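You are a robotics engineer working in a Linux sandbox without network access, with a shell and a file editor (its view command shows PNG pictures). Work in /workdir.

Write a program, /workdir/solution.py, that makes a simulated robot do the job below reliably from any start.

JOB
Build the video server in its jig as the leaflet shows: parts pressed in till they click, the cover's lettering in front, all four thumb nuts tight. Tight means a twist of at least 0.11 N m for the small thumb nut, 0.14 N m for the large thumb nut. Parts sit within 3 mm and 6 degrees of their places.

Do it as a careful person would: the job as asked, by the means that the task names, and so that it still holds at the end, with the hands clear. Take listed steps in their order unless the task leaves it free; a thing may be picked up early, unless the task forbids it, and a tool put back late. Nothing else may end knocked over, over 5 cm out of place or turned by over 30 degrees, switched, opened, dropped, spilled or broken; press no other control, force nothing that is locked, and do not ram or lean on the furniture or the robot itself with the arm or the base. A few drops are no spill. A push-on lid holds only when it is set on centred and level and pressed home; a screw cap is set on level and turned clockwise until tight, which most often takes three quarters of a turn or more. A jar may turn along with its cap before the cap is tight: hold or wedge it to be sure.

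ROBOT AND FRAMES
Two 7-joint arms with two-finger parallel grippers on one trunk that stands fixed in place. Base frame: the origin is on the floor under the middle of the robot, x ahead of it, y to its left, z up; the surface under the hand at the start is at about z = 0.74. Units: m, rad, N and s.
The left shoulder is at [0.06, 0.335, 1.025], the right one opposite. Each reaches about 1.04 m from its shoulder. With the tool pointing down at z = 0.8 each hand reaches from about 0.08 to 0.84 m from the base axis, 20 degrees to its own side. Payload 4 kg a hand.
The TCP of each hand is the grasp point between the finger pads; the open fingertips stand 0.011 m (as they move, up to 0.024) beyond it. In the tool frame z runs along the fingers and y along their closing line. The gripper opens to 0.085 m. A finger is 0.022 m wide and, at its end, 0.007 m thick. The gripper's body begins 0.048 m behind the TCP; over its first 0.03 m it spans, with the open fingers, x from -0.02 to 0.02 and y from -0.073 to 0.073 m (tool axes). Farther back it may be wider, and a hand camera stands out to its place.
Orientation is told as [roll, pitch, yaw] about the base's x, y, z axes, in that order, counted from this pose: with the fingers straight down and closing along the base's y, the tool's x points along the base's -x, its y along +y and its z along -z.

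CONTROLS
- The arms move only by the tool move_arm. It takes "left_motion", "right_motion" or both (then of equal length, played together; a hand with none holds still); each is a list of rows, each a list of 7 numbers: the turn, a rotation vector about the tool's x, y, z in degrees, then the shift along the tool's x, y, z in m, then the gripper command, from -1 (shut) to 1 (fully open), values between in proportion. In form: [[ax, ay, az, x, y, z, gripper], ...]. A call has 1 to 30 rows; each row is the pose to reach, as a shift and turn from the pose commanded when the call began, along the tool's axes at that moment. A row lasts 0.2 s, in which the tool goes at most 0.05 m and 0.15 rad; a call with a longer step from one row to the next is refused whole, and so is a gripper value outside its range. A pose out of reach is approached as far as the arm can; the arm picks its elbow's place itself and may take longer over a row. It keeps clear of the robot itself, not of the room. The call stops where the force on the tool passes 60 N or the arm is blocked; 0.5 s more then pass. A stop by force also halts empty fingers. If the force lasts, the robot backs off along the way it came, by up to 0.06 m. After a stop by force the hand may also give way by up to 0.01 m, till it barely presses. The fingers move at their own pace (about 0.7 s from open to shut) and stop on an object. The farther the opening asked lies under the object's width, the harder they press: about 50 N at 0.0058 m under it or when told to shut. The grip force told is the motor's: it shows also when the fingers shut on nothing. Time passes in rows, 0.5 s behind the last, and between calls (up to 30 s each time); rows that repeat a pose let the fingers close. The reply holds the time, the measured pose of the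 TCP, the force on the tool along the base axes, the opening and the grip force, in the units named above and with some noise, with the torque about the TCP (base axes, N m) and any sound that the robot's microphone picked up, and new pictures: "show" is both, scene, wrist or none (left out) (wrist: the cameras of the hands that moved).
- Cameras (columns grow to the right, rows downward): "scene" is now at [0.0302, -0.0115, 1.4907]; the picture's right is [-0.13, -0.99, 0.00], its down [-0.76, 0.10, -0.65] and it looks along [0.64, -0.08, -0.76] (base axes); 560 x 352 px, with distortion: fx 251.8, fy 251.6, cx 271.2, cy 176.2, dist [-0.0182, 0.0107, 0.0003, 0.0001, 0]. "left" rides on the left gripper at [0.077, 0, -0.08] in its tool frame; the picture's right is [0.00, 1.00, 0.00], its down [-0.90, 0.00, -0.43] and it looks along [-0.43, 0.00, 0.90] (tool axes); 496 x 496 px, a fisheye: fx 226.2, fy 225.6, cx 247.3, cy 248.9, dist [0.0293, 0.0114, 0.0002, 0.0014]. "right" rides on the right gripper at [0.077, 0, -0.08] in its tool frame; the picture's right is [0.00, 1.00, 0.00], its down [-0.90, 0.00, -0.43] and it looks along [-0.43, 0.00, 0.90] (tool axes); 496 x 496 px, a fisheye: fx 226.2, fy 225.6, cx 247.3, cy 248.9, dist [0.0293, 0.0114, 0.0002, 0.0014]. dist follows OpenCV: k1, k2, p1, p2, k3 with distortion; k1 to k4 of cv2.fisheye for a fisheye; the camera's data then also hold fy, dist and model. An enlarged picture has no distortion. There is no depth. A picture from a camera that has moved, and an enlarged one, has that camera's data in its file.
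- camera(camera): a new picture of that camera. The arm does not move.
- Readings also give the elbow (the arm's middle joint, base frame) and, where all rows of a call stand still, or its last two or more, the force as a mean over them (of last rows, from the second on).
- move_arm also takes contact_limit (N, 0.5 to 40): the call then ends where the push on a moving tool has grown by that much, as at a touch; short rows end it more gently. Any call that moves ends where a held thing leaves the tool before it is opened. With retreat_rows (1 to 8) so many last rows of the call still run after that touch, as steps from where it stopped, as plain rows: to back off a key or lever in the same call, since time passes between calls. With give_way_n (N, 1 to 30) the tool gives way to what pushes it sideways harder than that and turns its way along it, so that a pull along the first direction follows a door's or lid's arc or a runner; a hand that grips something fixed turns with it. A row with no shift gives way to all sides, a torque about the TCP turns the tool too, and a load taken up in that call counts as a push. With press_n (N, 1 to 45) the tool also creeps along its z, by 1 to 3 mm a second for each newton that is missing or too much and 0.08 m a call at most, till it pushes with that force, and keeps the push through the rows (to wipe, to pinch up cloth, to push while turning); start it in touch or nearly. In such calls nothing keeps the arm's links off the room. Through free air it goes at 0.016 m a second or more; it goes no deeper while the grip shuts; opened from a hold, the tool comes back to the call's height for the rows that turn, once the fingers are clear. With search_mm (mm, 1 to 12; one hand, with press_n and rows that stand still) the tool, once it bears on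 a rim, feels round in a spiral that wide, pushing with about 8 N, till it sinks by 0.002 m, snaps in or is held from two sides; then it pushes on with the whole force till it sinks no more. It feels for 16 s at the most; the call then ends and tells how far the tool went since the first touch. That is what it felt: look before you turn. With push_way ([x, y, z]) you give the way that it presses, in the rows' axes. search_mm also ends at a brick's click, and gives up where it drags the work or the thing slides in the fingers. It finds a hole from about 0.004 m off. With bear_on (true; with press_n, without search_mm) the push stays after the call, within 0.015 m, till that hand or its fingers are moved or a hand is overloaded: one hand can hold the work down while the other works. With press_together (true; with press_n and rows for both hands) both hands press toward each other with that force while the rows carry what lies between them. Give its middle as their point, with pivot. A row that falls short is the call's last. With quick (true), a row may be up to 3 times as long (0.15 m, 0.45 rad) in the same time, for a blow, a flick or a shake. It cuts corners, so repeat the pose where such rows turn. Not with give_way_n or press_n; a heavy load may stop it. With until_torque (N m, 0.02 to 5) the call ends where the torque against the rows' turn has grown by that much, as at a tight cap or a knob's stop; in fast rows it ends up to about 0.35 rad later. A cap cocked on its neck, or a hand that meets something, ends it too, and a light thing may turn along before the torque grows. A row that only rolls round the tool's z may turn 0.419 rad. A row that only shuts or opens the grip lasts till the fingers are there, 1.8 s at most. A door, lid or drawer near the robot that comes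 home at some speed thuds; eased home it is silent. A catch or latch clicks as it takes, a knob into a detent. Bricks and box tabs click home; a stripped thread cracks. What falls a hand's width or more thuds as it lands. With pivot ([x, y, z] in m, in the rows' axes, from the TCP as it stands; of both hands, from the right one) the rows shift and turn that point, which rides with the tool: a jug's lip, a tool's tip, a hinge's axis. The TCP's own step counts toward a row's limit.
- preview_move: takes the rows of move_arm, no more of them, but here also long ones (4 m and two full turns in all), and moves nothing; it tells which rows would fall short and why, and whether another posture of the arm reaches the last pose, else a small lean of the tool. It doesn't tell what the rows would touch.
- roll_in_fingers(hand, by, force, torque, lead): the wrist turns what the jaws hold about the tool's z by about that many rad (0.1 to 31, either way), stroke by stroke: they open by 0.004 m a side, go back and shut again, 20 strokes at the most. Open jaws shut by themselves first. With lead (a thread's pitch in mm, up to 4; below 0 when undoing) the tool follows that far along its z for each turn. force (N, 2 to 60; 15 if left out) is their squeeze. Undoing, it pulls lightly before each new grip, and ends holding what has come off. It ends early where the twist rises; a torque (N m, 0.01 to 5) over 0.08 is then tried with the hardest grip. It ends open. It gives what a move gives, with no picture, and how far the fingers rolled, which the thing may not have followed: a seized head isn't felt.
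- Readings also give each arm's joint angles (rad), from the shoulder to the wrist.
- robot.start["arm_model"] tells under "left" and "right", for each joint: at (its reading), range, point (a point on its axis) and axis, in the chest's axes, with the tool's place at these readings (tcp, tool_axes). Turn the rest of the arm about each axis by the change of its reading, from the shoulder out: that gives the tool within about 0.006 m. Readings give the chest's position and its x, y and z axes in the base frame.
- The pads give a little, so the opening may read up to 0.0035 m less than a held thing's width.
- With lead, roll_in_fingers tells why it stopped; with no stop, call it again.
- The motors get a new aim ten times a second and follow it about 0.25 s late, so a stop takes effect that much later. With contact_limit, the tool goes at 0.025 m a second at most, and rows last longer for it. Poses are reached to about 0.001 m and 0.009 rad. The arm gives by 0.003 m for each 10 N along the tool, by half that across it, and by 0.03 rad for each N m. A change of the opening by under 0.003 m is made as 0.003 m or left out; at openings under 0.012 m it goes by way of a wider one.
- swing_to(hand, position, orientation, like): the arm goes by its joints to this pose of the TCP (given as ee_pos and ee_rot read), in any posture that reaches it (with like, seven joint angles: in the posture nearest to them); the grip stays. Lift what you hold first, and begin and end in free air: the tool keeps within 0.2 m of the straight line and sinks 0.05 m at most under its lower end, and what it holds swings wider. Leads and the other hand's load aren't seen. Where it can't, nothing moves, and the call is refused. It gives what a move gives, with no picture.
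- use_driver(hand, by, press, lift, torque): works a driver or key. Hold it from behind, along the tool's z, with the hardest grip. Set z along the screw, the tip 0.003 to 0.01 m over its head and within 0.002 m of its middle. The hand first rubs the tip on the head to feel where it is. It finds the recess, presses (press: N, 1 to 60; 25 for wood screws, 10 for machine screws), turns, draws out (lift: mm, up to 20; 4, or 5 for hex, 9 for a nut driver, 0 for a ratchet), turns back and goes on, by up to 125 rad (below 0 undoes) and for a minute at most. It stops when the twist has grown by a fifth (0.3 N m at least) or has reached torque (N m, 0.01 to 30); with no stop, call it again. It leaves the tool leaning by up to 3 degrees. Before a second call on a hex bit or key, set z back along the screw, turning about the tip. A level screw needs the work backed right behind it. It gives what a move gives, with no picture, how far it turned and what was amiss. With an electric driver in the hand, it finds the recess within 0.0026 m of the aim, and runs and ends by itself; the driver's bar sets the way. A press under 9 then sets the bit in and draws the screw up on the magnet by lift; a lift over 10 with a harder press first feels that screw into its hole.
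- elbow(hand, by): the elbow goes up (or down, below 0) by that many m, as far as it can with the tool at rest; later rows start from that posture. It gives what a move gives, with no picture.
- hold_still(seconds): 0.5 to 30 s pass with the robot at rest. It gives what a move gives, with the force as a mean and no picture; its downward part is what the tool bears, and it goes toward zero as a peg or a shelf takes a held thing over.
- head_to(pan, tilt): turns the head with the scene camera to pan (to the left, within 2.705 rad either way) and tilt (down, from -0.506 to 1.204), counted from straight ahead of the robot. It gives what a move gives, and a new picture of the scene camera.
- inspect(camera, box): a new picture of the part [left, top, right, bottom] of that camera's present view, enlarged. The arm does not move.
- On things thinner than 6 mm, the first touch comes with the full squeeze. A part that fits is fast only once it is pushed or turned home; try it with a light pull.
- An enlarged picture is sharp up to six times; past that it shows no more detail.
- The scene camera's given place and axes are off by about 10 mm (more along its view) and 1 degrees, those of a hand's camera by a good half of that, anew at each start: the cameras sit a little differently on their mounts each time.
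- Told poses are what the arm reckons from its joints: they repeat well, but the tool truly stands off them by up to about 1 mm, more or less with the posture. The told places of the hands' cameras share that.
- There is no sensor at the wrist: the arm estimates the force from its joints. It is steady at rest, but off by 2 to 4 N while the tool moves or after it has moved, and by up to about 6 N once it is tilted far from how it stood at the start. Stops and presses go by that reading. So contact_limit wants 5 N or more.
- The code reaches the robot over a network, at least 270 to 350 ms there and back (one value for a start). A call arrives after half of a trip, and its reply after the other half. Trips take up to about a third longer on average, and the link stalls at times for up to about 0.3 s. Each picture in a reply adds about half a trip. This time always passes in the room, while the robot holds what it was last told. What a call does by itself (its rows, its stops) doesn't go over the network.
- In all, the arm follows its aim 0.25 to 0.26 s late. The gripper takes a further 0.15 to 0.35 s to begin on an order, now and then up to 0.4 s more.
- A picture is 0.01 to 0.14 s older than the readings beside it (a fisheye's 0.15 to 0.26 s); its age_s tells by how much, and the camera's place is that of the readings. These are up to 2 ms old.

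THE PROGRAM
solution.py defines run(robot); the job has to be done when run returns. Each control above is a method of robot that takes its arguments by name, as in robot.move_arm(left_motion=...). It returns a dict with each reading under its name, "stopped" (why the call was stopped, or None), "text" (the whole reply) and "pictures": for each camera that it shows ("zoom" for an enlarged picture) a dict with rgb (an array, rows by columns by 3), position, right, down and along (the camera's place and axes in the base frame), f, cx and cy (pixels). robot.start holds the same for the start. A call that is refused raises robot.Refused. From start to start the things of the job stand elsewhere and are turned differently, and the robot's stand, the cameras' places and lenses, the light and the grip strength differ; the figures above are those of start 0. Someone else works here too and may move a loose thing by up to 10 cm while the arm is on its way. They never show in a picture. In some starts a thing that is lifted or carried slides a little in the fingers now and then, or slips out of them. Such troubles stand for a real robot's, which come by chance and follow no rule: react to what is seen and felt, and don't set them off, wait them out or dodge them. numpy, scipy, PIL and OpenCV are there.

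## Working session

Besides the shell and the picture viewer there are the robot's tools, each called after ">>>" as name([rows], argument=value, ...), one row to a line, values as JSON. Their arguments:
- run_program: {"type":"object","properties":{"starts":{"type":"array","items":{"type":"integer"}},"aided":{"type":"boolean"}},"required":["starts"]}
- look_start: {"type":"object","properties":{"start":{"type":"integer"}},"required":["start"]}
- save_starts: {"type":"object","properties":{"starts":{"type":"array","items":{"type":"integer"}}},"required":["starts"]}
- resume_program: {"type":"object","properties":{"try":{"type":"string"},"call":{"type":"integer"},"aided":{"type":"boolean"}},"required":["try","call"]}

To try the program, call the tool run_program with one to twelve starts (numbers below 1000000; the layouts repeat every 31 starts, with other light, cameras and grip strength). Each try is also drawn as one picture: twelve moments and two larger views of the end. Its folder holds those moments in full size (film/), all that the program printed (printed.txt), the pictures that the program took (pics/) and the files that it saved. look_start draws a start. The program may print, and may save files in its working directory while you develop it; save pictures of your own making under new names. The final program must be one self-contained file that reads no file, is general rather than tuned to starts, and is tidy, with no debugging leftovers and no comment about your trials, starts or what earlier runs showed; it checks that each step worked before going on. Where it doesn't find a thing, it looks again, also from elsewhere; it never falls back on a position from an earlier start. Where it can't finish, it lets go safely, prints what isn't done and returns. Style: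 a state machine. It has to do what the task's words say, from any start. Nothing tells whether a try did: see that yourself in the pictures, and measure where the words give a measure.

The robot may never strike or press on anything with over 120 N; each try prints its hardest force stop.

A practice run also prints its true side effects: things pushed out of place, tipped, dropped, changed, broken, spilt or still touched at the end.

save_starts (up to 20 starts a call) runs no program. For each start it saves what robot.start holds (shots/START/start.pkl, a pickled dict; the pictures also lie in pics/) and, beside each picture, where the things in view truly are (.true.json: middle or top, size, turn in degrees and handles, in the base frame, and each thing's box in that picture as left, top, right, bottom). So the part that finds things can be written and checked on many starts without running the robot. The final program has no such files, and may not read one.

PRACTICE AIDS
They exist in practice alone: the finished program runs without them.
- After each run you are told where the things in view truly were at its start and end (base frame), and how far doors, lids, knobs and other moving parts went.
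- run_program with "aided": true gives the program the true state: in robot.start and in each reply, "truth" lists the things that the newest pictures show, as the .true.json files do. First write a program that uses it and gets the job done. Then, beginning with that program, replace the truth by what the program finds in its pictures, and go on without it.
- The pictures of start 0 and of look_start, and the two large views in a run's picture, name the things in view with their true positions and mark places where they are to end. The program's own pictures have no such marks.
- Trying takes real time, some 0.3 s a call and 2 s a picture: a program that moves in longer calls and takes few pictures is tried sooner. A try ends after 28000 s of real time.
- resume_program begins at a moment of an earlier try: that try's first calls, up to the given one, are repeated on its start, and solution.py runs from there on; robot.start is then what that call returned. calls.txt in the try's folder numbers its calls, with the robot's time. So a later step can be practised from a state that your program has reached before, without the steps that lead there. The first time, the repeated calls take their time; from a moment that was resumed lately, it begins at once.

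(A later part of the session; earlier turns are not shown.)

```bash
cd /workdir && cat src/d_parts.py src/e_fit.py
```

```text
# ---------------------------------------------------------------- the kit and the gripper

def spot(x, y, z):
    return pose(np.array([x, y, z]) * MM)


def both(make):
    return make(1) + make(-1)


class Kind:
    """A kind of part, modelled as it stands in the server, with the origin under its middle.

    turns: in how many ways round it fits. grips: boxes with the axis along which the jaws may close on them.
    rests: the part's own directions that may point up when it lies loose.
    """

    def __init__(self, name, solid, turns=1, grips=(), rests=((0, 0, 1),)):
        self.name, self.solid, self.turns, self.grips = name, solid, turns, grips
        self.rests = np.array(rests, float)
        corners = solid.corners()
        self.middle = (corners.min(0) + corners.max(0)) / 2
        self.size = np.ptp(corners, axis=0)
        self.radius = np.linalg.norm(self.size) / 2

    def alike(self, T):
        """The poses that count the same as T."""
        return [T @ spin(2 * math.pi * k / self.turns) for k in range(self.turns)]

    def habit(self, T):
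        """How much likelier than others this way to lie is: the first of the rests is the usual one."""
        return 0.12 * (abs(T[2, :3] @ self.rests[0]) if self.rests[0, 2] == 0 else max(T[2, 2], 0)) ** 4

    def apart(self, A, B):
        """Distance and angle between two poses of the part."""
        return min((gap(T @ pose(self.middle), B @ pose(self.middle)) for T in self.alike(A)), key=lambda g: g[1])


def grip(axis, *measures):
    return axis, box('plain', *measures)


ON_X, ON_Y, UPRIGHT, UPSIDE_DOWN = (1, 0, 0), (0, 1, 0), (0, 0, 1), (0, 0, -1)
STUDS = ((-32, 70), (32, -6))
POSTS = ((0, 100), (0, -100))
STANDOFFS = ((-42, 25), (-38, -10), (-8, -8), (-4, 35), (8, 76), (38, 80)) + STUDS
CHIPS = ((-44, 48, 6, 8), (-18, 48, 6, 6), (-32, 0, 4, 14), (-8, -31, 14, 6), (26, -24, 8, 8), (26, -6, 6, 10),
         (26, 12, 6, 12), (44, -52, 6, 6))
CORNERS = ((16, 16), (16, -16), (-16, 16), (-16, -16))

CHASSIS = Kind('chassis', join(
    [box('plain', 0, 0, 120, 220, 0, 3.3), frame('steel', 0, 0, 108.6, 208.4, 2.4, 3, 9),
     frame('cream', 0, 0, 123, 223, 4.35, 0, 2.8), box('plain', 0, -35, 60, 2, 3, 9), box('plain', 0, -91, 60, 2, 3, 9)]
    + [rod('brass', x, y, 9.5, 3, 10) for x, y in STANDOFFS] + [rod('steel', x, y, 5, 10, 21) for x, y in STUDS]
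    + [rod('steel', x, y, 7.25, 3, 86.2) + rod('steel', x, y, 5, 86.2, 96.6) for x, y in POSTS]))

BOARD = Kind('main board', join(
    [box('green', 0, 0, 100, 114, 0, 1.6), frame('black', -42, -14, 3.4, 68.7, 2.5, 1.6, 8.1),
     frame('cream', -8, -43, 36.7, 6.6, 2.5, 1.6, 8.2), frame('white', 8, 41, 29, 17, 2.5, 1.6, 6.5),
     frame('black', -4, 0, 41, 41, 2.5, 1.6, 8), box('steel', -4, 0, 27.7, 27.7, 1.6, 3.5),
     box('steel', 42, 18, 15.6, 63.7, 1.6, 15.7)]
    + [rod('brass', x, y - 35, 10, 1.6, 1.65) + rod('hole', x, y - 35, 5.5, 1.6, 1.7) for x, y in STUDS]
    + [box('black', *chip, 1.6, 2.4) for chip in CHIPS]),
    grips=[grip(axis, 42, 18, 16, 64, 1.6, 15.6) for axis in (0, 1)]
    + [grip(axis, -4, 0, 46, 46, 1.6, 8) for axis in (0, 1)])


def thumb_nut(name, paint, width, height):
    """The width is that across the flats of the knurl, on which the jaws bear along a narrow strip."""
    top = height - 0.6
    solid = join([rod(paint, 0, 0, width + 0.95, 2.4, top), rod(paint, 0, 0, width - 0.55, top, height),
                  rod(paint, 0, 0, width - 3, 0, 2.4), rod('hole', 0, 0, 5, -0.05, height + 0.05)])
    return Kind(name, solid, turns=12, grips=[grip(1, 0, 0, 2, width, 3, top), grip(2, 0, 0, 8, 8, 0, height)],
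                rests=[UPRIGHT, UPSIDE_DOWN, ON_X])


SMALL_NUT, LARGE_NUT = thumb_nut('small thumb nut', 'brass', 15, 11), thumb_nut('large thumb nut', 'steel', 18.6, 12)

POWER = Kind('power block', join([box('yellow', 0, 0, 32, 20, 6, 26), box('black', 0, 0, 28, 16, 0, 6),
                                  both(lambda s: box('black', 9 * s, 0, 1.2, 20.1, 6, 26.05))]),
             turns=2, grips=[grip(axis, 0, 0, 32, 20, 6, 26) for axis in (0, 1)],
             rests=[ON_Y, UPRIGHT, ON_X, UPSIDE_DOWN])

CARD = Kind('network card', join([box('blue', 0, 0, 44, 1.7, 8, 40), box('black', 0, 0, 36, 5.8, 0, 8),
                                  box('black', 0, 0, 33.8, 10, 20.1, 36.9)]
                                 + [box('black', x, 0, 6, 3.8, 11, 16) for x in (-12, 0, 12)]),
            turns=2, grips=[grip(1, 0, 0, 34, 10, 20, 37), grip(0, 0, 0, 44, 1.7, 8, 40)], rests=[ON_Y, UPRIGHT])

MEMORY = Kind('memory module', join([box('green', 0, 0, 1.2, 68, 0, 30)]
                                    + [box('black', 0, y, 3.1, 12, 9, 26.5) for y in (-24, -8, 8, 24)]),
              turns=2, grips=[grip(0, 0, 0, 3, 60, 9, 27), grip(1, 0, 0, 1.2, 68, 0, 30)], rests=[UPRIGHT, ON_X])

SINK = Kind('heat sink', join([box('steel', 0, 0, 40, 40, 0, 20)]
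                              + [box('hole', 0, y, 40.1, 1.6, 3.4, 20.05) for y in np.linspace(-17.6, 17.6, 12)]
                              + [rod('steel', x, y, 3.4, 20, 25) for x, y in CORNERS]),
            turns=2, grips=[grip(axis, 0, 0, 40, 40, 0, 20) for axis in (0, 1)], rests=[UPRIGHT, ON_X, ON_Y, UPSIDE_DOWN])

FAN = Kind('cooling fan', join([box('black', 0, 0, 40, 40, 0, 10), rod('hole', 0, 0, 35, 10, 10.05),
                                rod('cream', 0, 0, 12, 10, 10.1)]
                               + [rod('hole', x, y, 4.5, -0.05, 10.05) for x, y in CORNERS]),
           turns=4, grips=[grip(1, 0, 0, 40, 40, 0, 10)], rests=[UPRIGHT, UPSIDE_DOWN, ON_X])

CAGE = Kind('disk cage', join([box('teal', 0, 0, 107, 51.7, 0, 4), box('teal', 0, 0, 107, 14.2, 4, 30),
                               both(lambda s: box('teal', 0, 24.35 * s, 107, 3, 4, 30)),
                               both(lambda s: box('teal', 51.9 * s, 0, 3.2, 51.7, 4, 30))]),
            turns=2, grips=[grip(axis, 0, 0, 107, 52, 0, 30) for axis in (1, 2)],
            rests=[UPRIGHT, ON_Y, ON_X, UPSIDE_DOWN])

DISK = Kind('small disk', join([box('steel', 0, 0, 100, 15, 0, 70), box('black', 0, 0, 60, 15.1, 66, 70.1),
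                                box('label', 0, 0, 76, 15.1, 49, 60.5), box('white', 0, 0, 76, 15.1, 14, 49)]),
            turns=2, grips=[grip(1, 0, 0, 100, 15, 0, 70), grip(2, 0, 0, 100, 15, 0, 70)],
            rests=[UPRIGHT, ON_Y, ON_X])

COVER = Kind('server cover', join(
    [box('black', 0, 0, 120, 220, 0, 86), box('black', 0, 0, 14.5, 82, 103, 112.5),
     both(lambda s: box('black', 0, 33 * s, 10, 8, 86, 103) + rod('hole', 0, 100 * s, 6.6, 86, 86.05))]
    + [box('hole', x, y, 26, 2.2, 86, 86.05) for x in (-31, 31) for y in range(11, 66, 6)]),
    grips=[grip(0, 0, 0, 14, 80, 103, 113)])

MAT = box('mat', 75, 0, 310, 740, -8, 0)
TABLE = box('table', 75, 0, 1200, 2000, -50, -8)
LEAFLET = box('print', 0, 0, 10, 520, 0, 335).at(spot(245, 0, -10) @ spin(0.62, ON_Y))
HOLDERS = join([frame('cream', 55, 180, 5, 71, 2.4, 0, 9), frame('cream', 43.5, 260, 37.3, 6.6, 3, 0, 7)]
               + [frame('cream', 155, y, 103.4, 18.6, 2.4, 0, 7) for y in (-260, -320)]
               + [box('cream', 150, y, 80, 6, 0, 10) for y in (5, 55)])
FIXTURES = join([TABLE, MAT, LEAFLET, HOLDERS])


def link(start, end, thickness, width):
    """A bar of the gripper's linkage, between two points (y, z) of the tool's frame."""
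    (y0, z0), (y1, z1) = start, end
    length = math.hypot(y1 - y0, z1 - z0)
    bar = box('hand', 0, 0, width, thickness, -0.4 * thickness, length + 0.4 * thickness)
    return bar.at(spot(0, y0, z0) @ spin(math.atan2(y0 - y1, z1 - z0), ON_X))


def tip_depth(opening):
    """How far the fingertips stand beyond the TCP."""
    return 11 * MM + 0.93 * (math.sqrt(57.15 ** 2 - (opening / MM / 2 - 4.7) ** 2) - 42.86) * MM


GRIPPER_BODY = join([box('hand', 0, 0, 40, 50, -62, -48), box('hand', 0, 0, 42, 84, -90, -62),
                     rod('hand', 0, 0, 78, -125, -88), box('hand', -43, 0, 26, 40, -125, -78),
                     box('hand', 85, 0, 40, 44, -125, -88), box('hand', 62, 0, 50, 92, -180, -122),
                     rod('hand', 0, 0, 96, -340, -125)])


@functools.lru_cache(maxsize=256)
def gripper(opening):
    """The hand in the tool's frame."""
    side, tip = opening / MM / 2, tip_depth(opening) / MM
    pivot, joint = (side + 8.5, tip - 43), (side + 25.5, tip - 49.5)
    crank = np.interp(side, [0, 22, 42.5], [57, 63, 63.5]), np.interp(side, [0, 22, 42.5], [-63, -74, -86])
    finger = join([box('hand', 0, side + 3.5, 22, 7, tip - 37.5, tip),
                   box('hand', 0, side + 10, 14, 7, tip - 45, tip - 6.5), link(pivot, joint, 13, 27),
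                   link((13.2, -77), pivot, 12.5, 37), link(joint, crank, 13, 27), link((31, -83), crank, 14, 12)])
    return join([finger, finger.at(spin(math.pi)), GRIPPER_BODY])

# ---------------------------------------------------------------- fitting models to pictures

COLOURS = dict(mat=(124, 142, 155), table=(185, 173, 149), green=(55, 120, 70), black=(50, 48, 48), hole=(12, 12, 12),
               cream=(190, 180, 160), white=(215, 210, 205), brass=(200, 160, 60), yellow=(225, 175, 50),
               blue=(55, 80, 150), teal=(45, 105, 105), steel=(150, 147, 140),
               label=(50, 100, 85))
TINT_FIRST = np.eye(3) - 0.75 / 3


def expected_step(a, b):
    """Which way the colour changes from paint a to paint b; zero where gloss leaves that open."""
    if a == b or a not in COLOURS or b not in COLOURS:
        return np.zeros(3)
    if 'steel' in (a, b) and not {a, b} & {'hole', 'brass', 'green', 'teal', 'label'}:
        return np.zeros(3)
    return unit(np.subtract(COLOURS[b], COLOURS[a]) @ TINT_FIRST)


def sample(image, pixels):
    flat = pixels.reshape(len(pixels), -1, 2).astype(np.float32)
    values = cv2.remap(image, flat[..., 0], flat[..., 1], cv2.INTER_LINEAR, borderMode=cv2.BORDER_REPLICATE)
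    return values.reshape(pixels.shape[:-1] + image.shape[2:])


class Outline:
    """The edges of a model that a view shows, and the steps of colour found across them."""

    def __init__(self, view, solid, T, others=None, spacing=6.0):
        self.view, eye = view, view.pose[:3, 3]
        placed = solid.at(T)
        pixel = np.linalg.norm(placed.centre.mean(0) - eye) / view.f
        points, ways, owners = placed.edges(eye, spacing * pixel)
        pixels = view.project(points)
        along = view.project(points + ways * MM) - pixels
        keep = view.holds(pixels, 4) & (np.linalg.norm(along, axis=1) > 0.25 * MM / pixel)
        points, ways, owners, pixels = points[keep], ways[keep], owners[keep], pixels[keep]
        across = unit(along[keep])[:, ::-1] * [1, -1]
        scene = placed if others is None else placed + others
        rays = view.rays(np.concatenate([pixels - 0.5 * across, pixels + 0.5 * across]))
        depth, piece, normal = (a.reshape(2, len(points), *a.shape[1:]) for a in scene.cast(eye, rays))
        paint = np.where(piece < 0, 'none', scene.paint[piece])
        ahead = np.linalg.norm(points - eye, axis=1) - depth
        own = ((piece == owners) & (np.abs(ahead) < 6 * pixel)).any(0) & (ahead < 6 * pixel).all(0)
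        differs = (paint[0] != paint[1]) | ((normal[0] * normal[1]).sum(1) < 0.8) | (ahead.min(0) < -3 * MM)
        keep = own & differs & (paint != 'hand').all(0) & (placed.paint[owners] != 'plain')
        home = inverse(T)
        self.points, self.ways = apply(home, points[keep]), ways[keep] @ home[:3, :3].T
        self.paints, self.owners = paint[:, keep].T, owners[keep]
        self.pixels, self.across = pixels[keep], across[keep]
        pairs, which = np.unique(self.paints, axis=0, return_inverse=True)
        self.expected = np.array([expected_step(a, b) for a, b in pairs]).reshape(-1, 3)[which.ravel()]

    def __len__(self):
        return len(self.points)

    def search(self, seen, reach):
        """Looks for steps of colour up to reach pixels to each side, the model standing at seen before the camera."""
        self.pixels = self.locate(seen)
        along = unit(self.locate(seen, self.ways * MM) - self.pixels)
        self.across = along[:, ::-1] * [1, -1]
        stride = max(1.0, reach / 12)
        steps = np.arange(-math.ceil(reach / stride) - 2, math.ceil(reach / stride) + 3) * stride
        grid = (self.pixels[:, None, None] + steps[:, None, None] * self.across[:, None, None]
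                + np.array([-2, 0, 2])[:, None] * along[:, None, None])
        colours = sample(self.view.smooth(0.8 * stride), grid).mean(2)
        change = colours[:, 2:] - colours[:, :-2]
        slope = np.linalg.norm(change, axis=2)
        before, middle, after = slope[:, :-2], slope[:, 1:-1], slope[:, 2:]
        contrast = middle / (colours[:, 2:-2].mean(2) + 25)
        weight = np.where((middle >= before) & (middle > after), contrast ** 2 / (contrast ** 2 + 0.1 ** 2), 0)
        weight *= np.clip(1 + 2.5 * (unit(change[:, 1:-1] @ TINT_FIRST) * self.expected[:, None]).sum(2), 0.05, 1)
        place = steps[2:-2] + 0.5 * stride * (before - after) / np.minimum(before - 2 * middle + after, -1e-6)
        best = np.argsort(-weight, axis=1)[:, :5]
        self.found = np.clip(np.take_along_axis(place, best, 1), -2 * reach, 2 * reach)
        self.weight = np.take_along_axis(weight, best, 1) * self.view.holds(self.pixels)[:, None]

    def locate(self, seen, shift=0.0):
        local = apply(seen, self.points + shift)
        return self.view.centre + self.view.f * local[:, :2] / np.maximum(local[:, 2:], 1e-3)

    def misfit(self, seen, spread):
        """For each point: how far the picture's edge lies off, and how much that counts."""
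        apart = self.found - ((self.locate(seen) - self.pixels) * self.across).sum(1)[:, None]
        share = self.weight * np.exp(-0.5 * (apart / spread) ** 2)
        total = share.sum(1) + 1e-9
        return (share * apart).sum(1) / total, total / (total + 0.25), share.max(1)

    def slopes(self, seen):
        """How the points move across their edges as the model is nudged in the camera's axes."""
        local = apply(seen, self.points)
        depth = np.maximum(local[:, 2:], 1e-3)
        push = self.view.f / depth * np.c_[self.across, -(self.across * local[:, :2] / depth).sum(1)]
        return np.c_[push, np.cross(local - seen[:3, 3], push)]


def adjust(terms, spreads, reach):
    """Least squares on edges. A term is (view, solid, others, place): place(x) gives the poses of camera and
    model for the unknowns x, which start at 0 and have these spreads. Returns x and the share of edges met."""
    spreads = np.asarray(spreads, float)
    x = np.zeros(len(spreads))

    def seen(place, x):
        camera, T = place(x)
        return inverse(camera) @ T

    widths = [reach / 2.2 ** k for k in range(6) if reach / 2.2 ** k > 0.7 * MM] + [0.5 * MM]
    for width in widths:
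        outlines = []
        for view, solid, others, place in terms:
            view.pose, T = place(x)
            scale = view.f / np.linalg.norm(T[:3, 3] - view.pose[:3, 3])
            outline = Outline(view, solid, T, others, 6.0 if width < MM else 10.0)
            if len(outline) >= 8:
                outline.search(seen(place, x), max(4.0, 1.3 * width * scale))
                outlines.append((outline, place, max(1.0, 0.5 * width * scale)))
        if not outlines:
            return x, 0.0
        for shrink in (1.0, 1.0, 0.8, 0.8, 0.6, 0.6):
            matrix, vector = np.diag(1 / spreads ** 2), -x / spreads ** 2
            for outline, place, spread in outlines:
                now = seen(place, x)
                apart, trust, _ = outline.misfit(now, max(0.9, spread * shrink))
                chain = np.stack([offset(seen(place, x + step), now) for step in np.eye(len(x)) * 1e-6], 1) / 1e-6
                slopes = outline.slopes(now) @ chain
                trust = trust * min(1.0, 100 / len(outline)) / spread ** 2
                matrix += slopes.T @ (slopes * trust[:, None])
                vector += slopes.T @ (trust * apart)
            x = x + np.linalg.solve(matrix, vector)
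    for view, _, _, place in terms:
        view.pose = place(x)[0]
    met = [outline.misfit(seen(place, x), 1.3 * spread)[2] for outline, place, spread in outlines]
    return x, float(np.concatenate(met).mean())
```

```bash
cd /workdir && cat src/f_find.py
```

```text
# ---------------------------------------------------------------- finding models by their colours

# For each paint, ranges of tone: mean and spread of log brightness, of red against blue, and of green.
TONES = dict(
    mat=[(5.02, -0.21, 0.02, 0.21, 0.05, 0.02), (4.6, -0.15, 0.02, 0.3, 0.07, 0.025)],
    table=[(5.19, 0.19, 0.03, 0.21, 0.05, 0.02), (4.8, 0.24, 0.04, 0.3, 0.07, 0.025)],
    green=[(4.72, -0.06, 0.30, 0.30, 0.07, 0.11), (4.43, -0.17, 0.56, 0.25, 0.08, 0.09),
           (4.1, -0.18, 0.36, 0.25, 0.08, 0.09)],
    black=[(3.7, -0.02, 0.01, 0.45, 0.12, 0.04), (4.45, 0.03, 0.0, 0.3, 0.06, 0.025)],
    hole=[(4.2, 0.01, 0.0, 0.8, 0.10, 0.03)],
    cream=[(5.09, 0.10, 0.02, 0.35, 0.06, 0.02)],
    white=[(5.2, 0.05, 0.03, 0.5, 0.07, 0.04)],
    brass=[(5.63, 0.03, 0.03, 0.2, 0.11, 0.04), (5.46, 0.55, 0.19, 0.19, 0.22, 0.05),
           (4.7, 0.85, 0.17, 0.48, 0.18, 0.04)],
    yellow=[(4.68, 1.0, 0.23, 0.37, 0.17, 0.06), (5.14, 0.79, 0.18, 0.2, 0.14, 0.04)],
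    blue=[(4.65, -0.52, -0.09, 0.3, 0.14, 0.025), (5.06, -0.27, -0.05, 0.16, 0.06, 0.02)],
    teal=[(4.4, -0.3, 0.11, 0.4, 0.11, 0.04), (4.06, -0.49, 0.19, 0.38, 0.08, 0.05)],
    label=[(4.1, -0.19, 0.19, 0.35, 0.08, 0.06)],
    steel=[(4.62, 0.0, 0.02, 0.35, 0.13, 0.025), (5.42, 0.01, 0.0, 0.31, 0.06, 0.02)])
PAINTS = list(TONES)
MARGIN = 200


def tone(rgb):
    red, green, blue = np.moveaxis(rgb, -1, 0)
    light = (red + green + blue) / 3 + 15
    return np.stack([np.log(light), (red - blue) / light, (green - (red + blue) / 2) / light], -1)


def likelihood(tones, paint):
    """Log likelihood of these tones for a paint, against tones of any sort."""
    ranges = [-0.5 * np.square((tones - t[:3]) / t[3:]).sum(-1) - np.log(np.prod(t[3:]) / 0.03)
              for t in np.float32(TONES[paint])]
    return np.max(ranges, 0)


def pixel_grid(low, high, count):
    us, vs = (np.linspace(a, b, 2 * count + 1)[1::2] for a, b in zip(low, high))
    return np.stack(np.meshgrid(us, vs), -1).reshape(-1, 2)


def paints_seen(view, solid, count=62):
    """The paint that the solid shows at each cell of a coarse grid over the view."""
    piece = solid.cast(view.pose[:3, 3], view.rays(pixel_grid((0, 0), view.size, count)))[1]
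    return np.where(piece < 0, 'none', solid.paint[piece]).reshape(count, count)


def colour_cast(view, seen, ground):
    """The factors that give the mat or the table its usual colour, in a view that shows mostly it there."""
    coarse = cv2.resize(view.rgb, seen.shape, interpolation=cv2.INTER_AREA)
    return np.array(COLOURS[ground]) / (np.median(coarse[seen == ground], 0) + 1)


def balanced(view, seen):
    """The picture at half size, without its camera's cast, as bright as mat and table usually are."""
    image = np.float32(cv2.resize(view.rgb, None, fx=0.5, fy=0.5, interpolation=cv2.INTER_AREA) * view.cast)
    tones = tone(cv2.resize(image, seen.shape, interpolation=cv2.INTER_AREA))
    excess = []
    for ground in ('mat', 'table'):
        usual = tone(np.array(COLOURS[ground], float))
        excess += list(tones[(seen == ground) & (np.abs(tones[..., 1] - usual[1]) < 0.08), 0] - usual[0])
    return image * np.float32(math.exp(-np.median(excess))) if len(excess) > 60 else image


class Evidence:
    """For each paint, how much better it explains each pixel of a view than the known things do."""

    def __init__(self, view, known):
        self.view, self.known, self._edges = view, known, {}
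        seen = paints_seen(view, known)
        tones = tone(balanced(view, seen))
        maps = np.stack([likelihood(tones, paint) for paint in PAINTS])

        def region(paint):
            wide = cv2.dilate(np.uint8(seen == paint), np.ones((3, 3), np.uint8))
            return cv2.resize(wide, tones.shape[1::-1], interpolation=cv2.INTER_NEAREST) > 0

        explained = np.maximum(np.max([maps[PAINTS.index(paint)] for paint in ('mat', 'table')], 0) - 3, -1.0)
        for paint in set(seen.ravel()):
            shown = {'plain': 'steel'}.get(paint, paint)
            if shown in PAINTS:
                explained = np.where(region(paint), np.maximum(explained, maps[PAINTS.index(shown)]), explained)
        self.blind = region('hand') | region('print')
        self.maps = np.tanh((maps - explained) / 3) * ~self.blind

    def novelty(self):
        """For eight directions: 0 at the edges of the known things, on the hand and on the leaflet, else 1."""
        outline = Outline(self.view, self.known, np.eye(4), spacing=3.0)
        marks = np.zeros((8, *self.view.size), np.uint8)
        u, v = np.round(outline.pixels.T).astype(int)
        for aside in (-1, 0, 1):
            marks[(direction_bins(outline) + aside) % 8, v, u] = 1
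        blind = cv2.resize(np.uint8(self.blind), self.view.size, interpolation=cv2.INTER_NEAREST)
        return np.stack([1 - (cv2.dilate(mark, np.ones((5, 5), np.uint8)) | blind) for mark in marks])

    def edges(self, slack):
        """For eight directions, by how many percent a new edge within slack pixels is plainer than is usual there.

        A blank margin takes whatever falls outside the picture."""
        if slack not in self._edges:
            kernel = np.ones((2 * slack + 1,) * 2, np.uint8)
            maps = [cv2.dilate(plain, kernel) for plain in edge_maps(self.view) * self.novelty]
            maps = [100 * (near - 0.7 * cv2.blur(near, (31 + 4 * slack,) * 2)) for near in maps]
            self._edges[slack] = np.pad(np.int8(maps), ((0, 0), (0, MARGIN), (0, MARGIN)))
        return self._edges[slack]

    def of(self, solid):
        return self.maps[[PAINTS.index(paint) for paint in set(solid.paint) & set(PAINTS)]].max(0)

    def score(self, solid, shifts, rim):
        """Summed evidence for the solid at each of these shifts, and the area that it rests on."""
        view, eye = self.view, self.view.pose[:3, 3]
        outline = view.project(solid.corners())
        border = 0.12 * np.ptp(outline, axis=0).mean()
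        low, high = outline.min(0) - border, outline.max(0) + border
        rays = view.rays(pixel_grid(low, high, 20))
        depth, piece, _ = solid.cast(eye, rays)
        inside = piece >= 0
        if not inside.any():
            return np.zeros(len(shifts)), 0.0
        around = (cv2.dilate(np.uint8(inside).reshape(20, 20), np.ones((5, 5), np.uint8)).ravel() > 0) & ~inside
        depth[around] = depth[inside].mean()
        used = inside | around
        paints = np.array([PAINTS.index({'plain': 'steel'}.get(paint, paint)) for paint in solid.paint])
        pixels = view.project(eye + rays[used] * depth[used, None] + shifts[:, None])
        u, v = np.moveaxis(np.clip(pixels, 0, view.size - 1).astype(int) // 2, -1, 0)
        values = np.where(inside[used], self.maps[paints[piece[used]], v, u], rim[v, u]) * view.holds(pixels)
        area = np.prod(high - low) / 400 * (depth[inside].mean() / view.f) ** 2
        return values.sum(1) * area, inside.sum() * area


def scan(evidences, solid, guesses, span, step):
    """Slides each guess over its level. Returns (summed evidence, mean evidence, pose), the best first."""
    shifts = lattice([span, span, 0], step)
    rims = [-0.5 * np.maximum(evidence.of(solid), 0) for evidence in evidences]
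    results = []
    for T in guesses:
        totals, areas = zip(*(evidence.score(solid.at(T), shifts, rim) for evidence, rim in zip(evidences, rims)))
        total = np.sum(totals, 0)
        results.append((total.max(), total.max() / (sum(areas) + 1e-9), shifted(T, shifts[total.argmax()])))
    return sorted(results, key=lambda result: -result[0])


@functools.lru_cache(4)
def edge_maps(view):
    """For eight directions, how plain an edge of that direction is at each pixel."""
    image = view.smooth(1.0)
    across, down = (cv2.Sobel(image, cv2.CV_32F, *order, scale=0.25) for order in ((1, 0), (0, 1)))
    xx, xy, yy = (across * across).sum(2), (across * down).sum(2), (down * down).sum(2)
    power = (xx + yy) / (image.mean(2) + 25) ** 2
    strength, angle = power / (power + 0.12 ** 2), np.arctan2(2 * xy, xx - yy)
    return np.stack([strength * np.maximum(np.cos(angle - k * math.pi / 4), 0) ** 2 for k in range(8)])


def direction_bins(outline):
    return np.round(np.arctan2(*outline.across.T[::-1]) * 8 / math.pi).astype(int) % 8


def lattice(reaches, step):
    """Points a step apart that fill a box of these half sizes."""
    axes = [np.arange(-round(reach / step), round(reach / step) + 1) * step for reach in reaches]
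    return np.stack(np.meshgrid(*axes), -1).reshape(-1, 3)


def snap(evidences, solid, T, span, swing, step=2 * MM, tilt=0.0):
    """Slides and turns the solid till its edges meet the most edges of the pictures: over its level, or with
    tilt in all ways. Returns the length that they meet there less what they miss, in radii, and that pose."""
    corners = solid.at(T).corners()
    middle = (corners.min(0) + corners.max(0)) / 2
    radius = np.linalg.norm(corners - middle, axis=1).max()
    shifts, turns = lattice([span, span, span * (tilt > 0)], step), turn(lattice([tilt, tilt, swing], step / radius))
    totals = np.zeros((len(turns), len(shifts)))
    for evidence in evidences:
        view = evidence.view
        outline = Outline(view, solid, T, evidence.known, 8.0)
        if len(outline):
            pixel = np.linalg.norm(middle - view.pose[:3, 3]) / view.f
            maps = evidence.edges(max(1, round(0.5 * step / pixel)))
            every = slice(None, None, 1 + len(outline) // 150)
            points, stride = apply(T, outline.points[every]), np.array([1, maps.shape[2]])
            slides = np.clip(view.project(points + shifts[:, None]) - view.project(points), -MARGIN / 2, MARGIN / 2)
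            slides = np.int32(np.round(slides) @ stride + direction_bins(outline)[every] * maps[0].size)
            turned = view.project((points - middle) @ turns.transpose(0, 2, 1) + middle)
            cells = np.int32(np.round(np.clip(turned, -MARGIN / 2, view.size + MARGIN / 2 - 2)) @ stride)
            met = np.array([maps.take(slides + cell).mean(1) for cell in cells]) / 100
            totals += (met - 0.12) * len(outline) * 8.0 * pixel / radius / len(evidences)
    best_turn, best_shift = np.unravel_index(totals.argmax(), totals.shape)
    return totals.max(), pose(middle + shifts[best_shift], turns[best_turn]) @ pose(-middle) @ T


# How far a thing may be from where it is expected: spreads of its shifts and of its turns.
LEVEL = (0.005, 0.005, 0.001, 0.005, 0.005, 0.1)
LOOSE = (0.005, 0.005, 0.005, 0.2, 0.2, 0.1)
LYING = (0.002, 0.002, 0.0004, 0.005, 0.005, 0.03)
HELD = (0.001, 0.0004, 0.0005, 0.004, 0.01, 0.004)
SLID = (0.003, 0.0004, 0.003, 0.004, 0.1, 0.004)
GUIDED = (0.001, 0.001, 0.003, 0.02, 0.02, 0.02)
IN_JIG = (0.001, 0.001, 1e-5, 1e-4, 1e-4, 0.005)


def fit(views, solid, T, others, reach, spreads, pivot=None):
    """How large a share of the solid's edges the views show, and its pose near T at which they do.

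    The spreads tell how far it may shift along and turn about the pivot's axes. Each camera has play along its
    line of sight, so that a thing which looks a little too large is not taken to be nearer."""
    corners = solid.at(T).corners()
    if pivot is None:
        pivot = pose(corners.mean(0))

    def placed(x):
        return pivot @ nudged(np.eye(4), x[:6]) @ inverse(pivot) @ T

    def term(index, view):
        sight = pivot[:3, 3] - view.told[:3, 3]
        axes = turn(swing_between(UP, unit(sight)))
        across = 0.3 * MM if len(views) > 1 else 0.01 * MM
        along = np.linalg.norm(sight) * 0.5 * MM / min(0.1, np.ptp(corners, axis=0).max())
        play = axes * [across, across, along]
        return (view, solid, others + view.hand,
                lambda x: (shifted(view.told, play @ x[6 + 3 * index:9 + 3 * index]), placed(x)))

    x, share = adjust([term(*pair) for pair in enumerate(views)], [*spreads] + [1.0] * 3 * len(views), reach)
    for view in views:
        view.pose = view.told
    return share, placed(x)


def ground_under(known, place, radius):
    """Points of the highest known surfaces round this place."""
    eye = np.array([place[0], place[1], 5.0])
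    rays = unit(np.c_[pixel_grid(eye[:2] - radius, eye[:2] + radius, 15), np.full(225, place[2])] - eye)
    return eye + rays * np.minimum(known.cast(eye, rays)[0], 5.0)[:, None]


def supports(known, kind, place):
    """Frames on which a part may lie at this place: level ones, and a sloping one where the ground has a step."""
    level = np.r_[place[:2], ground_under(known, place, 0.3 * kind.size[:2].min())[:, 2].max()]
    ground = ground_under(known, place, 0.7 * kind.radius) - level
    ground = ground[np.abs(ground[:, 2]) < 15 * MM]
    if len(ground) < 20 or np.ptp(ground[:, 2]) < 2 * MM:
        return [pose(level)]
    *slope, height = np.linalg.lstsq(np.c_[ground[:, :2], np.ones(len(ground))], ground[:, 2], rcond=None)[0]
    normal = unit(np.r_[np.negative(slope), 1.0])
    usual = np.median(ground[:, 2])
    return ([pose(level)] + [pose(level + UP * usual)] * int(abs(usual) > 3 * MM)
            + [pose(level + UP * (height + 2 * MM), turn(swing_between(UP, normal)))])


def laid(kind, up, yaw):
    """The pose of a part that lies on the origin with one of its own directions up."""
    rotation = turn(UP * yaw) @ turn(swing_between(up, UP))
    middle, lowest = rotation @ kind.middle, (kind.solid.corners() @ rotation[2]).min()
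    return pose(-np.array([middle[0], middle[1], lowest]), rotation)


def seeds(evidences, kind, count, by_edges):
    """Places where the pictures show the most of the part's colours, or of edges, that nothing known explains."""
    peaks = []
    for evidence in evidences:
        view, eye = evidence.view, evidence.view.pose[:3, 3]
        reach = evidence.known.cast(eye, view.pose[None, :3, 2])[0][0]
        width = max(1.5, 0.2 * kind.radius * view.f / reach)
        shown = np.maximum(evidence.of(kind.solid[:1]), 0) + 0.3 * np.maximum(evidence.of(kind.solid), 0)
        if by_edges:
            shown = np.maximum(evidence.edges(2).max(0) / 100, 0)[:2 * len(shown):2, :2 * len(shown):2]
        blurred = cv2.GaussianBlur(shown, (0, 0), width)
        tops = (blurred == cv2.dilate(blurred, np.ones((int(3 * width) | 1,) * 2, np.uint8))) & (blurred > 0.04)
        for v, u in zip(*np.nonzero(tops)):
            ray = view.rays([[2 * u + 0.5, 2 * v + 0.5]])
            depth = evidence.known.cast(eye, ray)[0][0]
            if depth < 1:
                peaks.append((blurred[v, u], eye + ray[0] * (depth + 0.5 * kind.size[2] / ray[0, 2])))
    places = []
    for _, place in sorted(peaks, key=lambda peak: -peak[0]):
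        if all(np.linalg.norm((place - other)[:2]) > 0.7 * kind.radius for other in places):
            places.append(place)
    return places[:count]


class Finder:
    """Finds a part of one kind in some views. Each find is (merit, share of edges met, pose)."""

    def __init__(self, views, kind, known, twins):
        self.evidences = [Evidence(view, known + view.hand) for view in views]
        self.kind, self.known, self.twins = kind, known, twins
        self.step, self.finds = 0.06 * kind.radius, []

    def find(self, expected, thorough):
        """All finds, the best first. A thorough search goes on by edges and tilts unless the best is plain."""
        self.by_colours()
        for T in expected:
            self.measure(T, LEVEL)
        if thorough and not (self.finds and self.finds[0][0] > 0.85 and self.finds[0][1] > 0.7):
            self.by_edges()
            for T in self.distinct(self.finds, 3) + expected:
                self.tumble(T)
            for T in self.distinct(self.finds, 1):
                self.tumble(T)
        if self.finds and UPSIDE_DOWN in map(tuple, self.kind.rests):
            middle = pose(self.kind.middle)
            self.measure(self.finds[0][2] @ middle @ spin(math.pi, ON_X) @ inverse(middle), LOOSE)
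        return self.finds

    def facing(self, place):
        """The evidence of the views that show this place best."""
        near = [e for e in self.evidences if e.view.holds(e.view.project(place), -self.kind.radius * e.view.f)]
        return sorted(near, key=lambda e: np.linalg.norm(e.view.project(place) - e.view.size / 2))[:3]

    def near(self, T):
        return self.facing(apply(T, self.kind.middle))

    def rating(self, edges, T):
        colours = scan(self.near(T), self.kind.solid, [T], 0, MM)[0][1] if self.near(T) else -1.0
        return 0.2 * math.asinh(edges) + 0.3 * colours + 0.4 * self.kind.habit(T)

    def distinct(self, rated, count):
        """The best rated poses that differ from each other."""
        poses = []
        for *_, T in sorted(rated, key=lambda entry: -entry[0]):
            if all(np.greater(self.kind.apart(T, U), (3 * self.step, 0.2)).any() for U in poses[:count]):
                poses.append(T)
        return poses[:count]

    def ways_to_lie(self, place, step):
        """For each way in which the part may lie at this place, its poses at all turns."""
        kind = self.kind
        return [[ground @ laid(kind, up, yaw) for yaw in np.arange(0, 2 * math.pi / (kind.turns if up[2] else 1), step)]
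                for ground in supports(self.known, kind, place) for up in kind.rests]

    def measure(self, T, spreads):
        kind, near, loose = self.kind, self.near(T), spreads is LOOSE
        if near:
            share, T = fit([e.view for e in near], kind.solid, T, self.known, (4 if loose else 2.5) * MM, spreads)
            if all(kind.apart(T, twin)[0] > 0.7 * kind.size.min() for twin in self.twins):
                merit = 0.5 * share + self.rating(snap(near, kind.solid, T, 0, 0, MM)[0], T) - 0.04 * loose
                self.finds = sorted(self.finds + [(merit, share, T)], key=lambda find: -find[0])

    def measure_best(self, snapped, count):
        for T in self.distinct([(self.rating(edges, T), T) for edges, T in snapped], count):
            self.measure(T, LEVEL if np.abs(self.kind.rests @ T[2, :3]).max() > 0.9999 else LOOSE)

    def by_colours(self):
        kind, guesses = self.kind, []
        for place in filter(self.facing, seeds(self.evidences, kind, 6, by_edges=False)):
            near = self.facing(place)
            for lies in self.ways_to_lie(place, np.clip(8 * MM / kind.radius, 0.1, 0.35)):
                chosen = []
                for total, _, T in scan(near, kind.solid, lies, 0.6 * kind.radius, 0.1 * kind.radius):
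                    if len(chosen) < (4 if kind.turns == 1 else 2) and all(kind.apart(T, U)[1] > 0.6 for U in chosen):
                        chosen.append(T)
                        guesses.append((total / len(near) * (1 + 5 * kind.habit(T)), T))
        span, step = max(4 * MM, 0.25 * kind.radius), np.clip(kind.radius / 25, MM, 2 * MM)
        self.measure_best([snap(self.near(T), kind.solid, T, span, 0.15, step)
                           for _, T in sorted(guesses, key=lambda guess: -guess[0])[:14]], 4)

    def by_edges(self):
        kind = self.kind
        places = seeds(self.evidences, kind, 2, by_edges=False) + seeds(self.evidences, kind, 4, by_edges=True)
        self.measure_best([snap(self.facing(place), kind.solid, T, 0.7 * kind.radius, 0.25, self.step)
                           for place in places for lies in self.ways_to_lie(place, 0.52) for T in lies], 5)

    def tumble(self, T):
        self.measure(snap(self.near(T), self.kind.solid, T, 4 * self.step, 0.12, self.step, tilt=0.3)[1], LOOSE)
```

```bash
cd /workdir && cat src/k_kin.py src/l_plan.py
```

```text
# ---------------------------------------------------------------- reach

class Kinematics:
    """An arm as shoulder, elbow and wrist: enough to tell what it reaches. Takes one pose or a stack of them."""

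    SWIVELS = np.radians([20, 35, 50, 65])[:, None]

    def __init__(self, start, name):
        model = start['arm_model'][name]
        chest = pose(start['chest position'], np.array(start['chest axes']).T)
        points = apply(chest, model['point'])
        axes = np.array(model['axis']) @ chest[:3, :3].T
        tool = chest @ pose(model['tcp'], np.array(model['tool_axes']).T)
        self.side = 1.0 if name == 'left' else -1.0
        self.shoulder = points[1]
        self.rest = pose(self.shoulder + [0.3, 0.025 * self.side, 0.005], tool_rotation(1.2 * self.side))
        self.upper = np.linalg.norm(points[3] - points[1])
        self.fore = np.linalg.norm(points[5] - points[3])
        self.hand = np.linalg.norm(tool[:3, 3] - points[5])
        self.bend_limit = model['range'][5][1]
        self.roll_limit = model['range'][6][1]
        self.roll_sense = np.sign(axes[6] @ tool[:3, 2])
        self.roll_zero = 0.0
        self.roll_zero = model['at'][6] - self._wrist(tool, unit(points[5] - points[3])[None])[1][0]

    def _wrist(self, T, forearms):
        x, y, z = np.moveaxis(forearms @ T[..., :3, :3], -1, 0)
        return np.arctan2(np.hypot(x, y), z), wrap(self.roll_zero - self.roll_sense * np.arctan2(-x, y))

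    def joints(self, T):
        """Spare reach, and the last two joints for a few places of the elbow."""
        span = (T[..., :3, 3] - self.hand * T[..., :3, 2] - self.shoulder)[..., None, :]
        length = np.linalg.norm(span, axis=-1, keepdims=True)
        spare = self.upper + self.fore - length[..., 0, 0]
        length = np.minimum(length, self.upper + self.fore - 1e-4)
        along = unit(span)
        upward = unit(UP - along * along[..., 2:])
        outward = self.side * np.cross(upward, along)
        ahead = (self.upper ** 2 - self.fore ** 2 + length ** 2) / (2 * length)
        radius = np.sqrt(np.maximum(self.upper ** 2 - ahead ** 2, 0.0))
        elbows = ahead * along + radius * (np.cos(self.SWIVELS) * upward + np.sin(self.SWIVELS) * outward)
        return (spare, *self._wrist(T, unit(length * along - elbows)))

    def room(self, T):
        """How far the wrist keeps from the other arm at its rest."""
        x, y, _ = np.moveaxis(T[..., :3, 3] - self.hand * T[..., :3, 2], -1, 0)
        return np.hypot(np.maximum(x - self.rest[0, 3], 0), y + self.rest[1, 3])

    def margin(self, T):
        """Above 0 where the pose is in reach, 1 where it is reached with ease."""
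        spare, bend, roll = self.joints(T)
        wrist = np.minimum.reduce([(self.bend_limit - 0.08 - bend) / 0.3, (bend - 0.3) / 0.3,
                                   (self.roll_limit - 0.12 - np.abs(roll)) / 0.4])
        return np.minimum.reduce([(spare - 0.008) / 0.03, (0.46 - spare) / 0.05, (self.room(T) - 0.16) / 0.05,
                                  np.sort(wrist)[..., -2], np.ones_like(spare)])

    def cramped(self, T):
        """Whether the wrist comes too near its own shoulder or the other arm."""
        return self.joints(T)[0] > 0.48 or self.room(T) < 0.14

    def roll(self, T):
        return self.joints(T)[2][1]

    def within_reach(self, T):
        """The pose, leaning away from the shoulder as far as the arm needs to get there."""
        axis = unit(np.cross(T[:3, 3] - self.shoulder, UP))
        for _ in range(40):
            if self.joints(T)[0] > 0.01:
                break
            T = nudged(T, np.r_[0, 0, 0, 0.015 * axis])
        return T


# ---------------------------------------------------------------- choosing grasps

PAD_HALF_WIDTH = 11 * MM
SPARE_SPOTS = [(x, y) for x in (-190, -140, -30, 10, 70, 120) for y in range(-300, 301, 50)]


class Grasps:
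    """The ways to hold one kind of part: poses of the tool in the part's frame, with their widths and costs.

    A card held edgewise can swing in the fingers, so that it is better carried that way than pressed in."""

    def __init__(self, kind):
        turned = kind.alike(np.eye(4))[:max(1, kind.turns // 2)]
        found = [(T @ tool @ side, width, cost, block.half.min() < 0.9 * MM) for axis, block in kind.grips
                 for tool, width, cost in self._on(kind, axis, block.centre[0], block.half[0])
                 for T in (turned if axis < 2 else turned[:1]) for side in (spin(0), spin(math.pi))]
        self.tools, self.widths, self.costs, self.edgewise = (np.array(column) for column in zip(*found))

    @staticmethod
    def _on(kind, axis, centre, half):
        """The cost grows as the patch under the pads gets smaller, shallower, or farther from their middle or the part's."""
        closing, width = np.eye(3)[axis], 2 * half[axis]
        others = [k for k in range(3) if k != axis]
        face = np.zeros((900, 3))
        face[:, others] = pixel_grid(-half[others], half[others], 30)
        jaws = gripper(width + 6 * MM)
        for angle in np.radians(np.arange(0, 360, 7.5)):
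            z = turn(closing * angle) @ np.eye(3)[others[1]]
            x = np.cross(closing, z)
            along, across = face @ z, face @ x
            step = max(4 * MM, across.max() / 5)
            count = np.clip(round(across.max() / step), 2, 4)
            for slide in np.arange(-count, count + 1) * step:
                under = np.abs(across - slide) < PAD_HALF_WIDTH
                for bite in np.array([2.3, 3.5, 5, 7, 9, 13, 20]) * MM:
                    depth = along[under].min() + bite
                    patch = face[under & (along < depth)]
                    tool = pose(centre + slide * x + (depth - tip_depth(width)) * z, np.c_[x, closing, z])
                    spread, aside = np.linalg.norm(patch.std(0)) + 1e-6, (patch.mean(0) @ x - slide) / PAD_HALF_WIDTH
                    lever = np.linalg.norm((centre + patch.mean(0) - kind.middle)[:2])
                    if bite < np.ptp(along) + 4 * MM and jaws.at(tool).clearance(kind.solid, 2 * MM) > MM:
                        yield tool, width, 2 * MM / spread + 3 * MM / bite + aside ** 2 + lever / 0.04


class Move:
    """One part's way from where it lies to a target, in one hand."""

    def __init__(self, hand, tool, width, target):
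        self.hand, self.tool, self.width, self.target = hand, tool, width, target
        self.in_hand, self.share, self.setbacks = inverse(tool), 0.0, 0


class Target:
    """A pose for a part, in the server or set aside, and from how high above it the part comes straight down."""

    def __init__(self, T, rise, aside=False, cost=0.0, coaxial=False):
        self.pose, self.rise, self.aside, self.cost, self.coaxial = T, rise, aside, cost, coaxial


def strain(hand, tools, rise, easy_tilt):
    """The cost of reaching each of these poses and the one above it."""
    tilt = np.arccos(np.clip(-tools[:, 2, 2], -1, 1))
    cost = np.full(len(tools), np.inf)
    usable = tilt < 1.35 * easy_tilt
    above = tools[usable].copy()
    above[:, 2, 3] += rise
    margin = np.minimum(hand.kinematics.margin(tools[usable]), hand.kinematics.margin(above))
    cost[usable] = np.where(margin > 0, 0.5 * (1 - margin) ** 2 + (tilt[usable] / easy_tilt) ** 2, np.inf)
    return cost


def hidden_share(eye, points, scene):
    return (scene.cast(eye, unit(points - eye))[0] < np.linalg.norm(points - eye, axis=1) - 0.015).mean()


def flips(T):
    """How many quarter turns a part at this pose is from standing upright."""
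    return round(math.acos(np.clip(T[2, 2], -1, 1)) / (math.pi / 2))


def places_aside(kind, source, kit, scene):
    """Three lists of targets on free ground near by: nearer to upright, on another side, and lying as before."""
    spots = []
    for x, y in SPARE_SPOTS:
        place = apply(kit, np.array([x, y, 0]) * MM)
        ground = ground_under(scene, place, kind.radius + 15 * MM)[:, 2]
        if np.ptp(ground) < MM and abs(ground[0] - place[2]) < 10 * MM:
            spots.append((np.linalg.norm(place - source[:3, 3]), np.r_[place[:2], ground[0]]))
    lists = [], [], []
    for up in np.r_[kind.rests, -kind.rests[kind.rests[:, 2] == 0]]:
        lies = [laid(kind, up, yaw) for yaw in np.arange(12) * math.pi / 6]
        gain = flips(source) - flips(lies[0])
        if gain >= 0:
            lists[0 if gain else 1 + int(up @ source[2, :3] > 0.7)].extend(
                Target(pose(place) @ T, 25 * MM, True, distance)
                for distance, place in sorted(spots, key=lambda spot: spot[0])[:3] for T in lies)
    return lists


def free_turn(hand, nut, kind, scene):
    """A long clockwise stroke on a nut at this pose, with a deep bite if there is room: first pose and angle."""
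    width, step = 2 * kind.grips[0][1].half[0, 1], 0.05
    jaws = gripper(width) + gripper(width + 7 * MM)
    for bite in (7.5 * MM, 3.9 * MM):
        above = pose(nut[:3, 3] + UP * (kind.size[2] - bite + tip_depth(width)), TOOL_DOWN)
        tools = np.array([above @ spin(angle) for angle in np.arange(0, 4 * math.pi, step)])
        (length, last), run = (0, 0), 0
        for index, margin in enumerate(hand.kinematics.margin(tools)):
            run = run + 1 if margin > 0.3 and jaws.at(tools[index]).clearance(scene, 3 * MM) > 0.3 * MM else 0
            length, last = max((length, last), (run, index))
        angle = min(4.9, (length - 5) * step)
        if angle > 1.5:
            break
    return tools[last] @ spin(-((length - 1) * step + angle) / 2), angle


def thumb_pose(hand, part, scene):
    """Where the shut fingertips bear on the middle of a part, their seam across its length; or None."""
    middle = part.centre()
    top = np.r_[middle[:2], ground_under(part.solid(), middle, 2 * MM)[:, 2].max() + tip_depth(0)]
    length = part.pose[:3, part.kind.size[:2].argmax()]
    tools = np.array([pose(top, tool_rotation(yaw)) for yaw in np.arange(24) * math.pi / 12])
    rooms = np.array([gripper(0.0).at(shifted(tool, -4 * MM * UP)).clearance(scene, 8 * MM) for tool in tools])
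    costs = (strain(hand, tools, 0.02, 1.0) + np.abs(tools[:, :3, 0] @ length) + 3 * MM / np.maximum(rooms, 1e-6)
             + 0.05 * np.abs(hand.kinematics.joints(tools)[2][:, 1] - hand.reading('joint angles')[6]))
    return tools[costs.argmin()] if costs.min() < 5 else None


def plan_move(hands, grasps, source, targets, scene, limit, failures=()):
    """The cheapest Move under the limit that is in reach and clear of the scene at both ends, or None.

    It costs more to pick in a way that has failed before."""
    options, picks = [], source @ grasps.tools
    for hand in hands:
        picking = grasps.costs + strain(hand, picks, 12 * MM, 0.8)
        for failed_hand, failed_pick in failures:
            picking += (failed_hand is hand) * ((picks[:, :3, :3] * failed_pick[:3, :3]).sum((1, 2)) > 2.7)
        usable = np.nonzero(picking < np.inf)[0]
        tools = grasps.tools[usable]
        for target in targets:
            placing = strain(hand, target.pose @ tools, target.rise, 0.95 if target.aside else 0.45)
            costs = picking[usable] + placing + grasps.edgewise[usable] * (1 if target.aside else 7.5)
            costs += target.cost + 0.03 * gap(source, target.pose)[1]
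            if target.coaxial:
                costs[(tools[:, 2, 2] > -0.9999) | (np.abs(tools[:, :2, 3]).max(1) > 0.1 * MM)] = np.inf
            options += [(cost, index, hand, target) for cost, index in zip(costs, usable) if cost < np.inf]

    def tightness(tool, width, play, most_lift):
        """At a cost, the fingertips may graze the ground, or let a part go a little above it."""
        jaws = gripper(width) + gripper(width + 2 * play)
        for lift in np.arange(0, most_lift + MM, 2 * MM):
            room = jaws.at(shifted(tool, lift * UP)).clearance(scene, 8 * MM)
            if room > 1.2 * MM:
                return 1.2 * MM / room + lift / (2.5 * MM)
            if room + most_lift - lift < 1.2 * MM:
                break
        return np.inf

    best, least, at_source = None, limit, {}
    for cost, index, hand, target in sorted(options, key=lambda option: option[0]):
        if cost + 0.3 >= least:
            break
        tool, width = grasps.tools[index], grasps.widths[index]
        if index not in at_source:
            at_source[index] = tightness(picks[index], width, 4 * MM, 2 * MM)
            if at_source[index] < np.inf:
                eye = apply(picks[index], hand.mount[:3, 3]) + 0.025 * UP
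                at_source[index] += 0.6 * hidden_share(eye, source[None, :3, 3] + 0.01 * UP, scene)
        if cost + at_source[index] < least:
            cost += at_source[index] + tightness(target.pose @ tool, width, 3 * MM, 6 * MM * target.aside)
            if cost < least:
                best, least = Move(hand, tool, width, target), cost
    note('cost', least)
    return best
```

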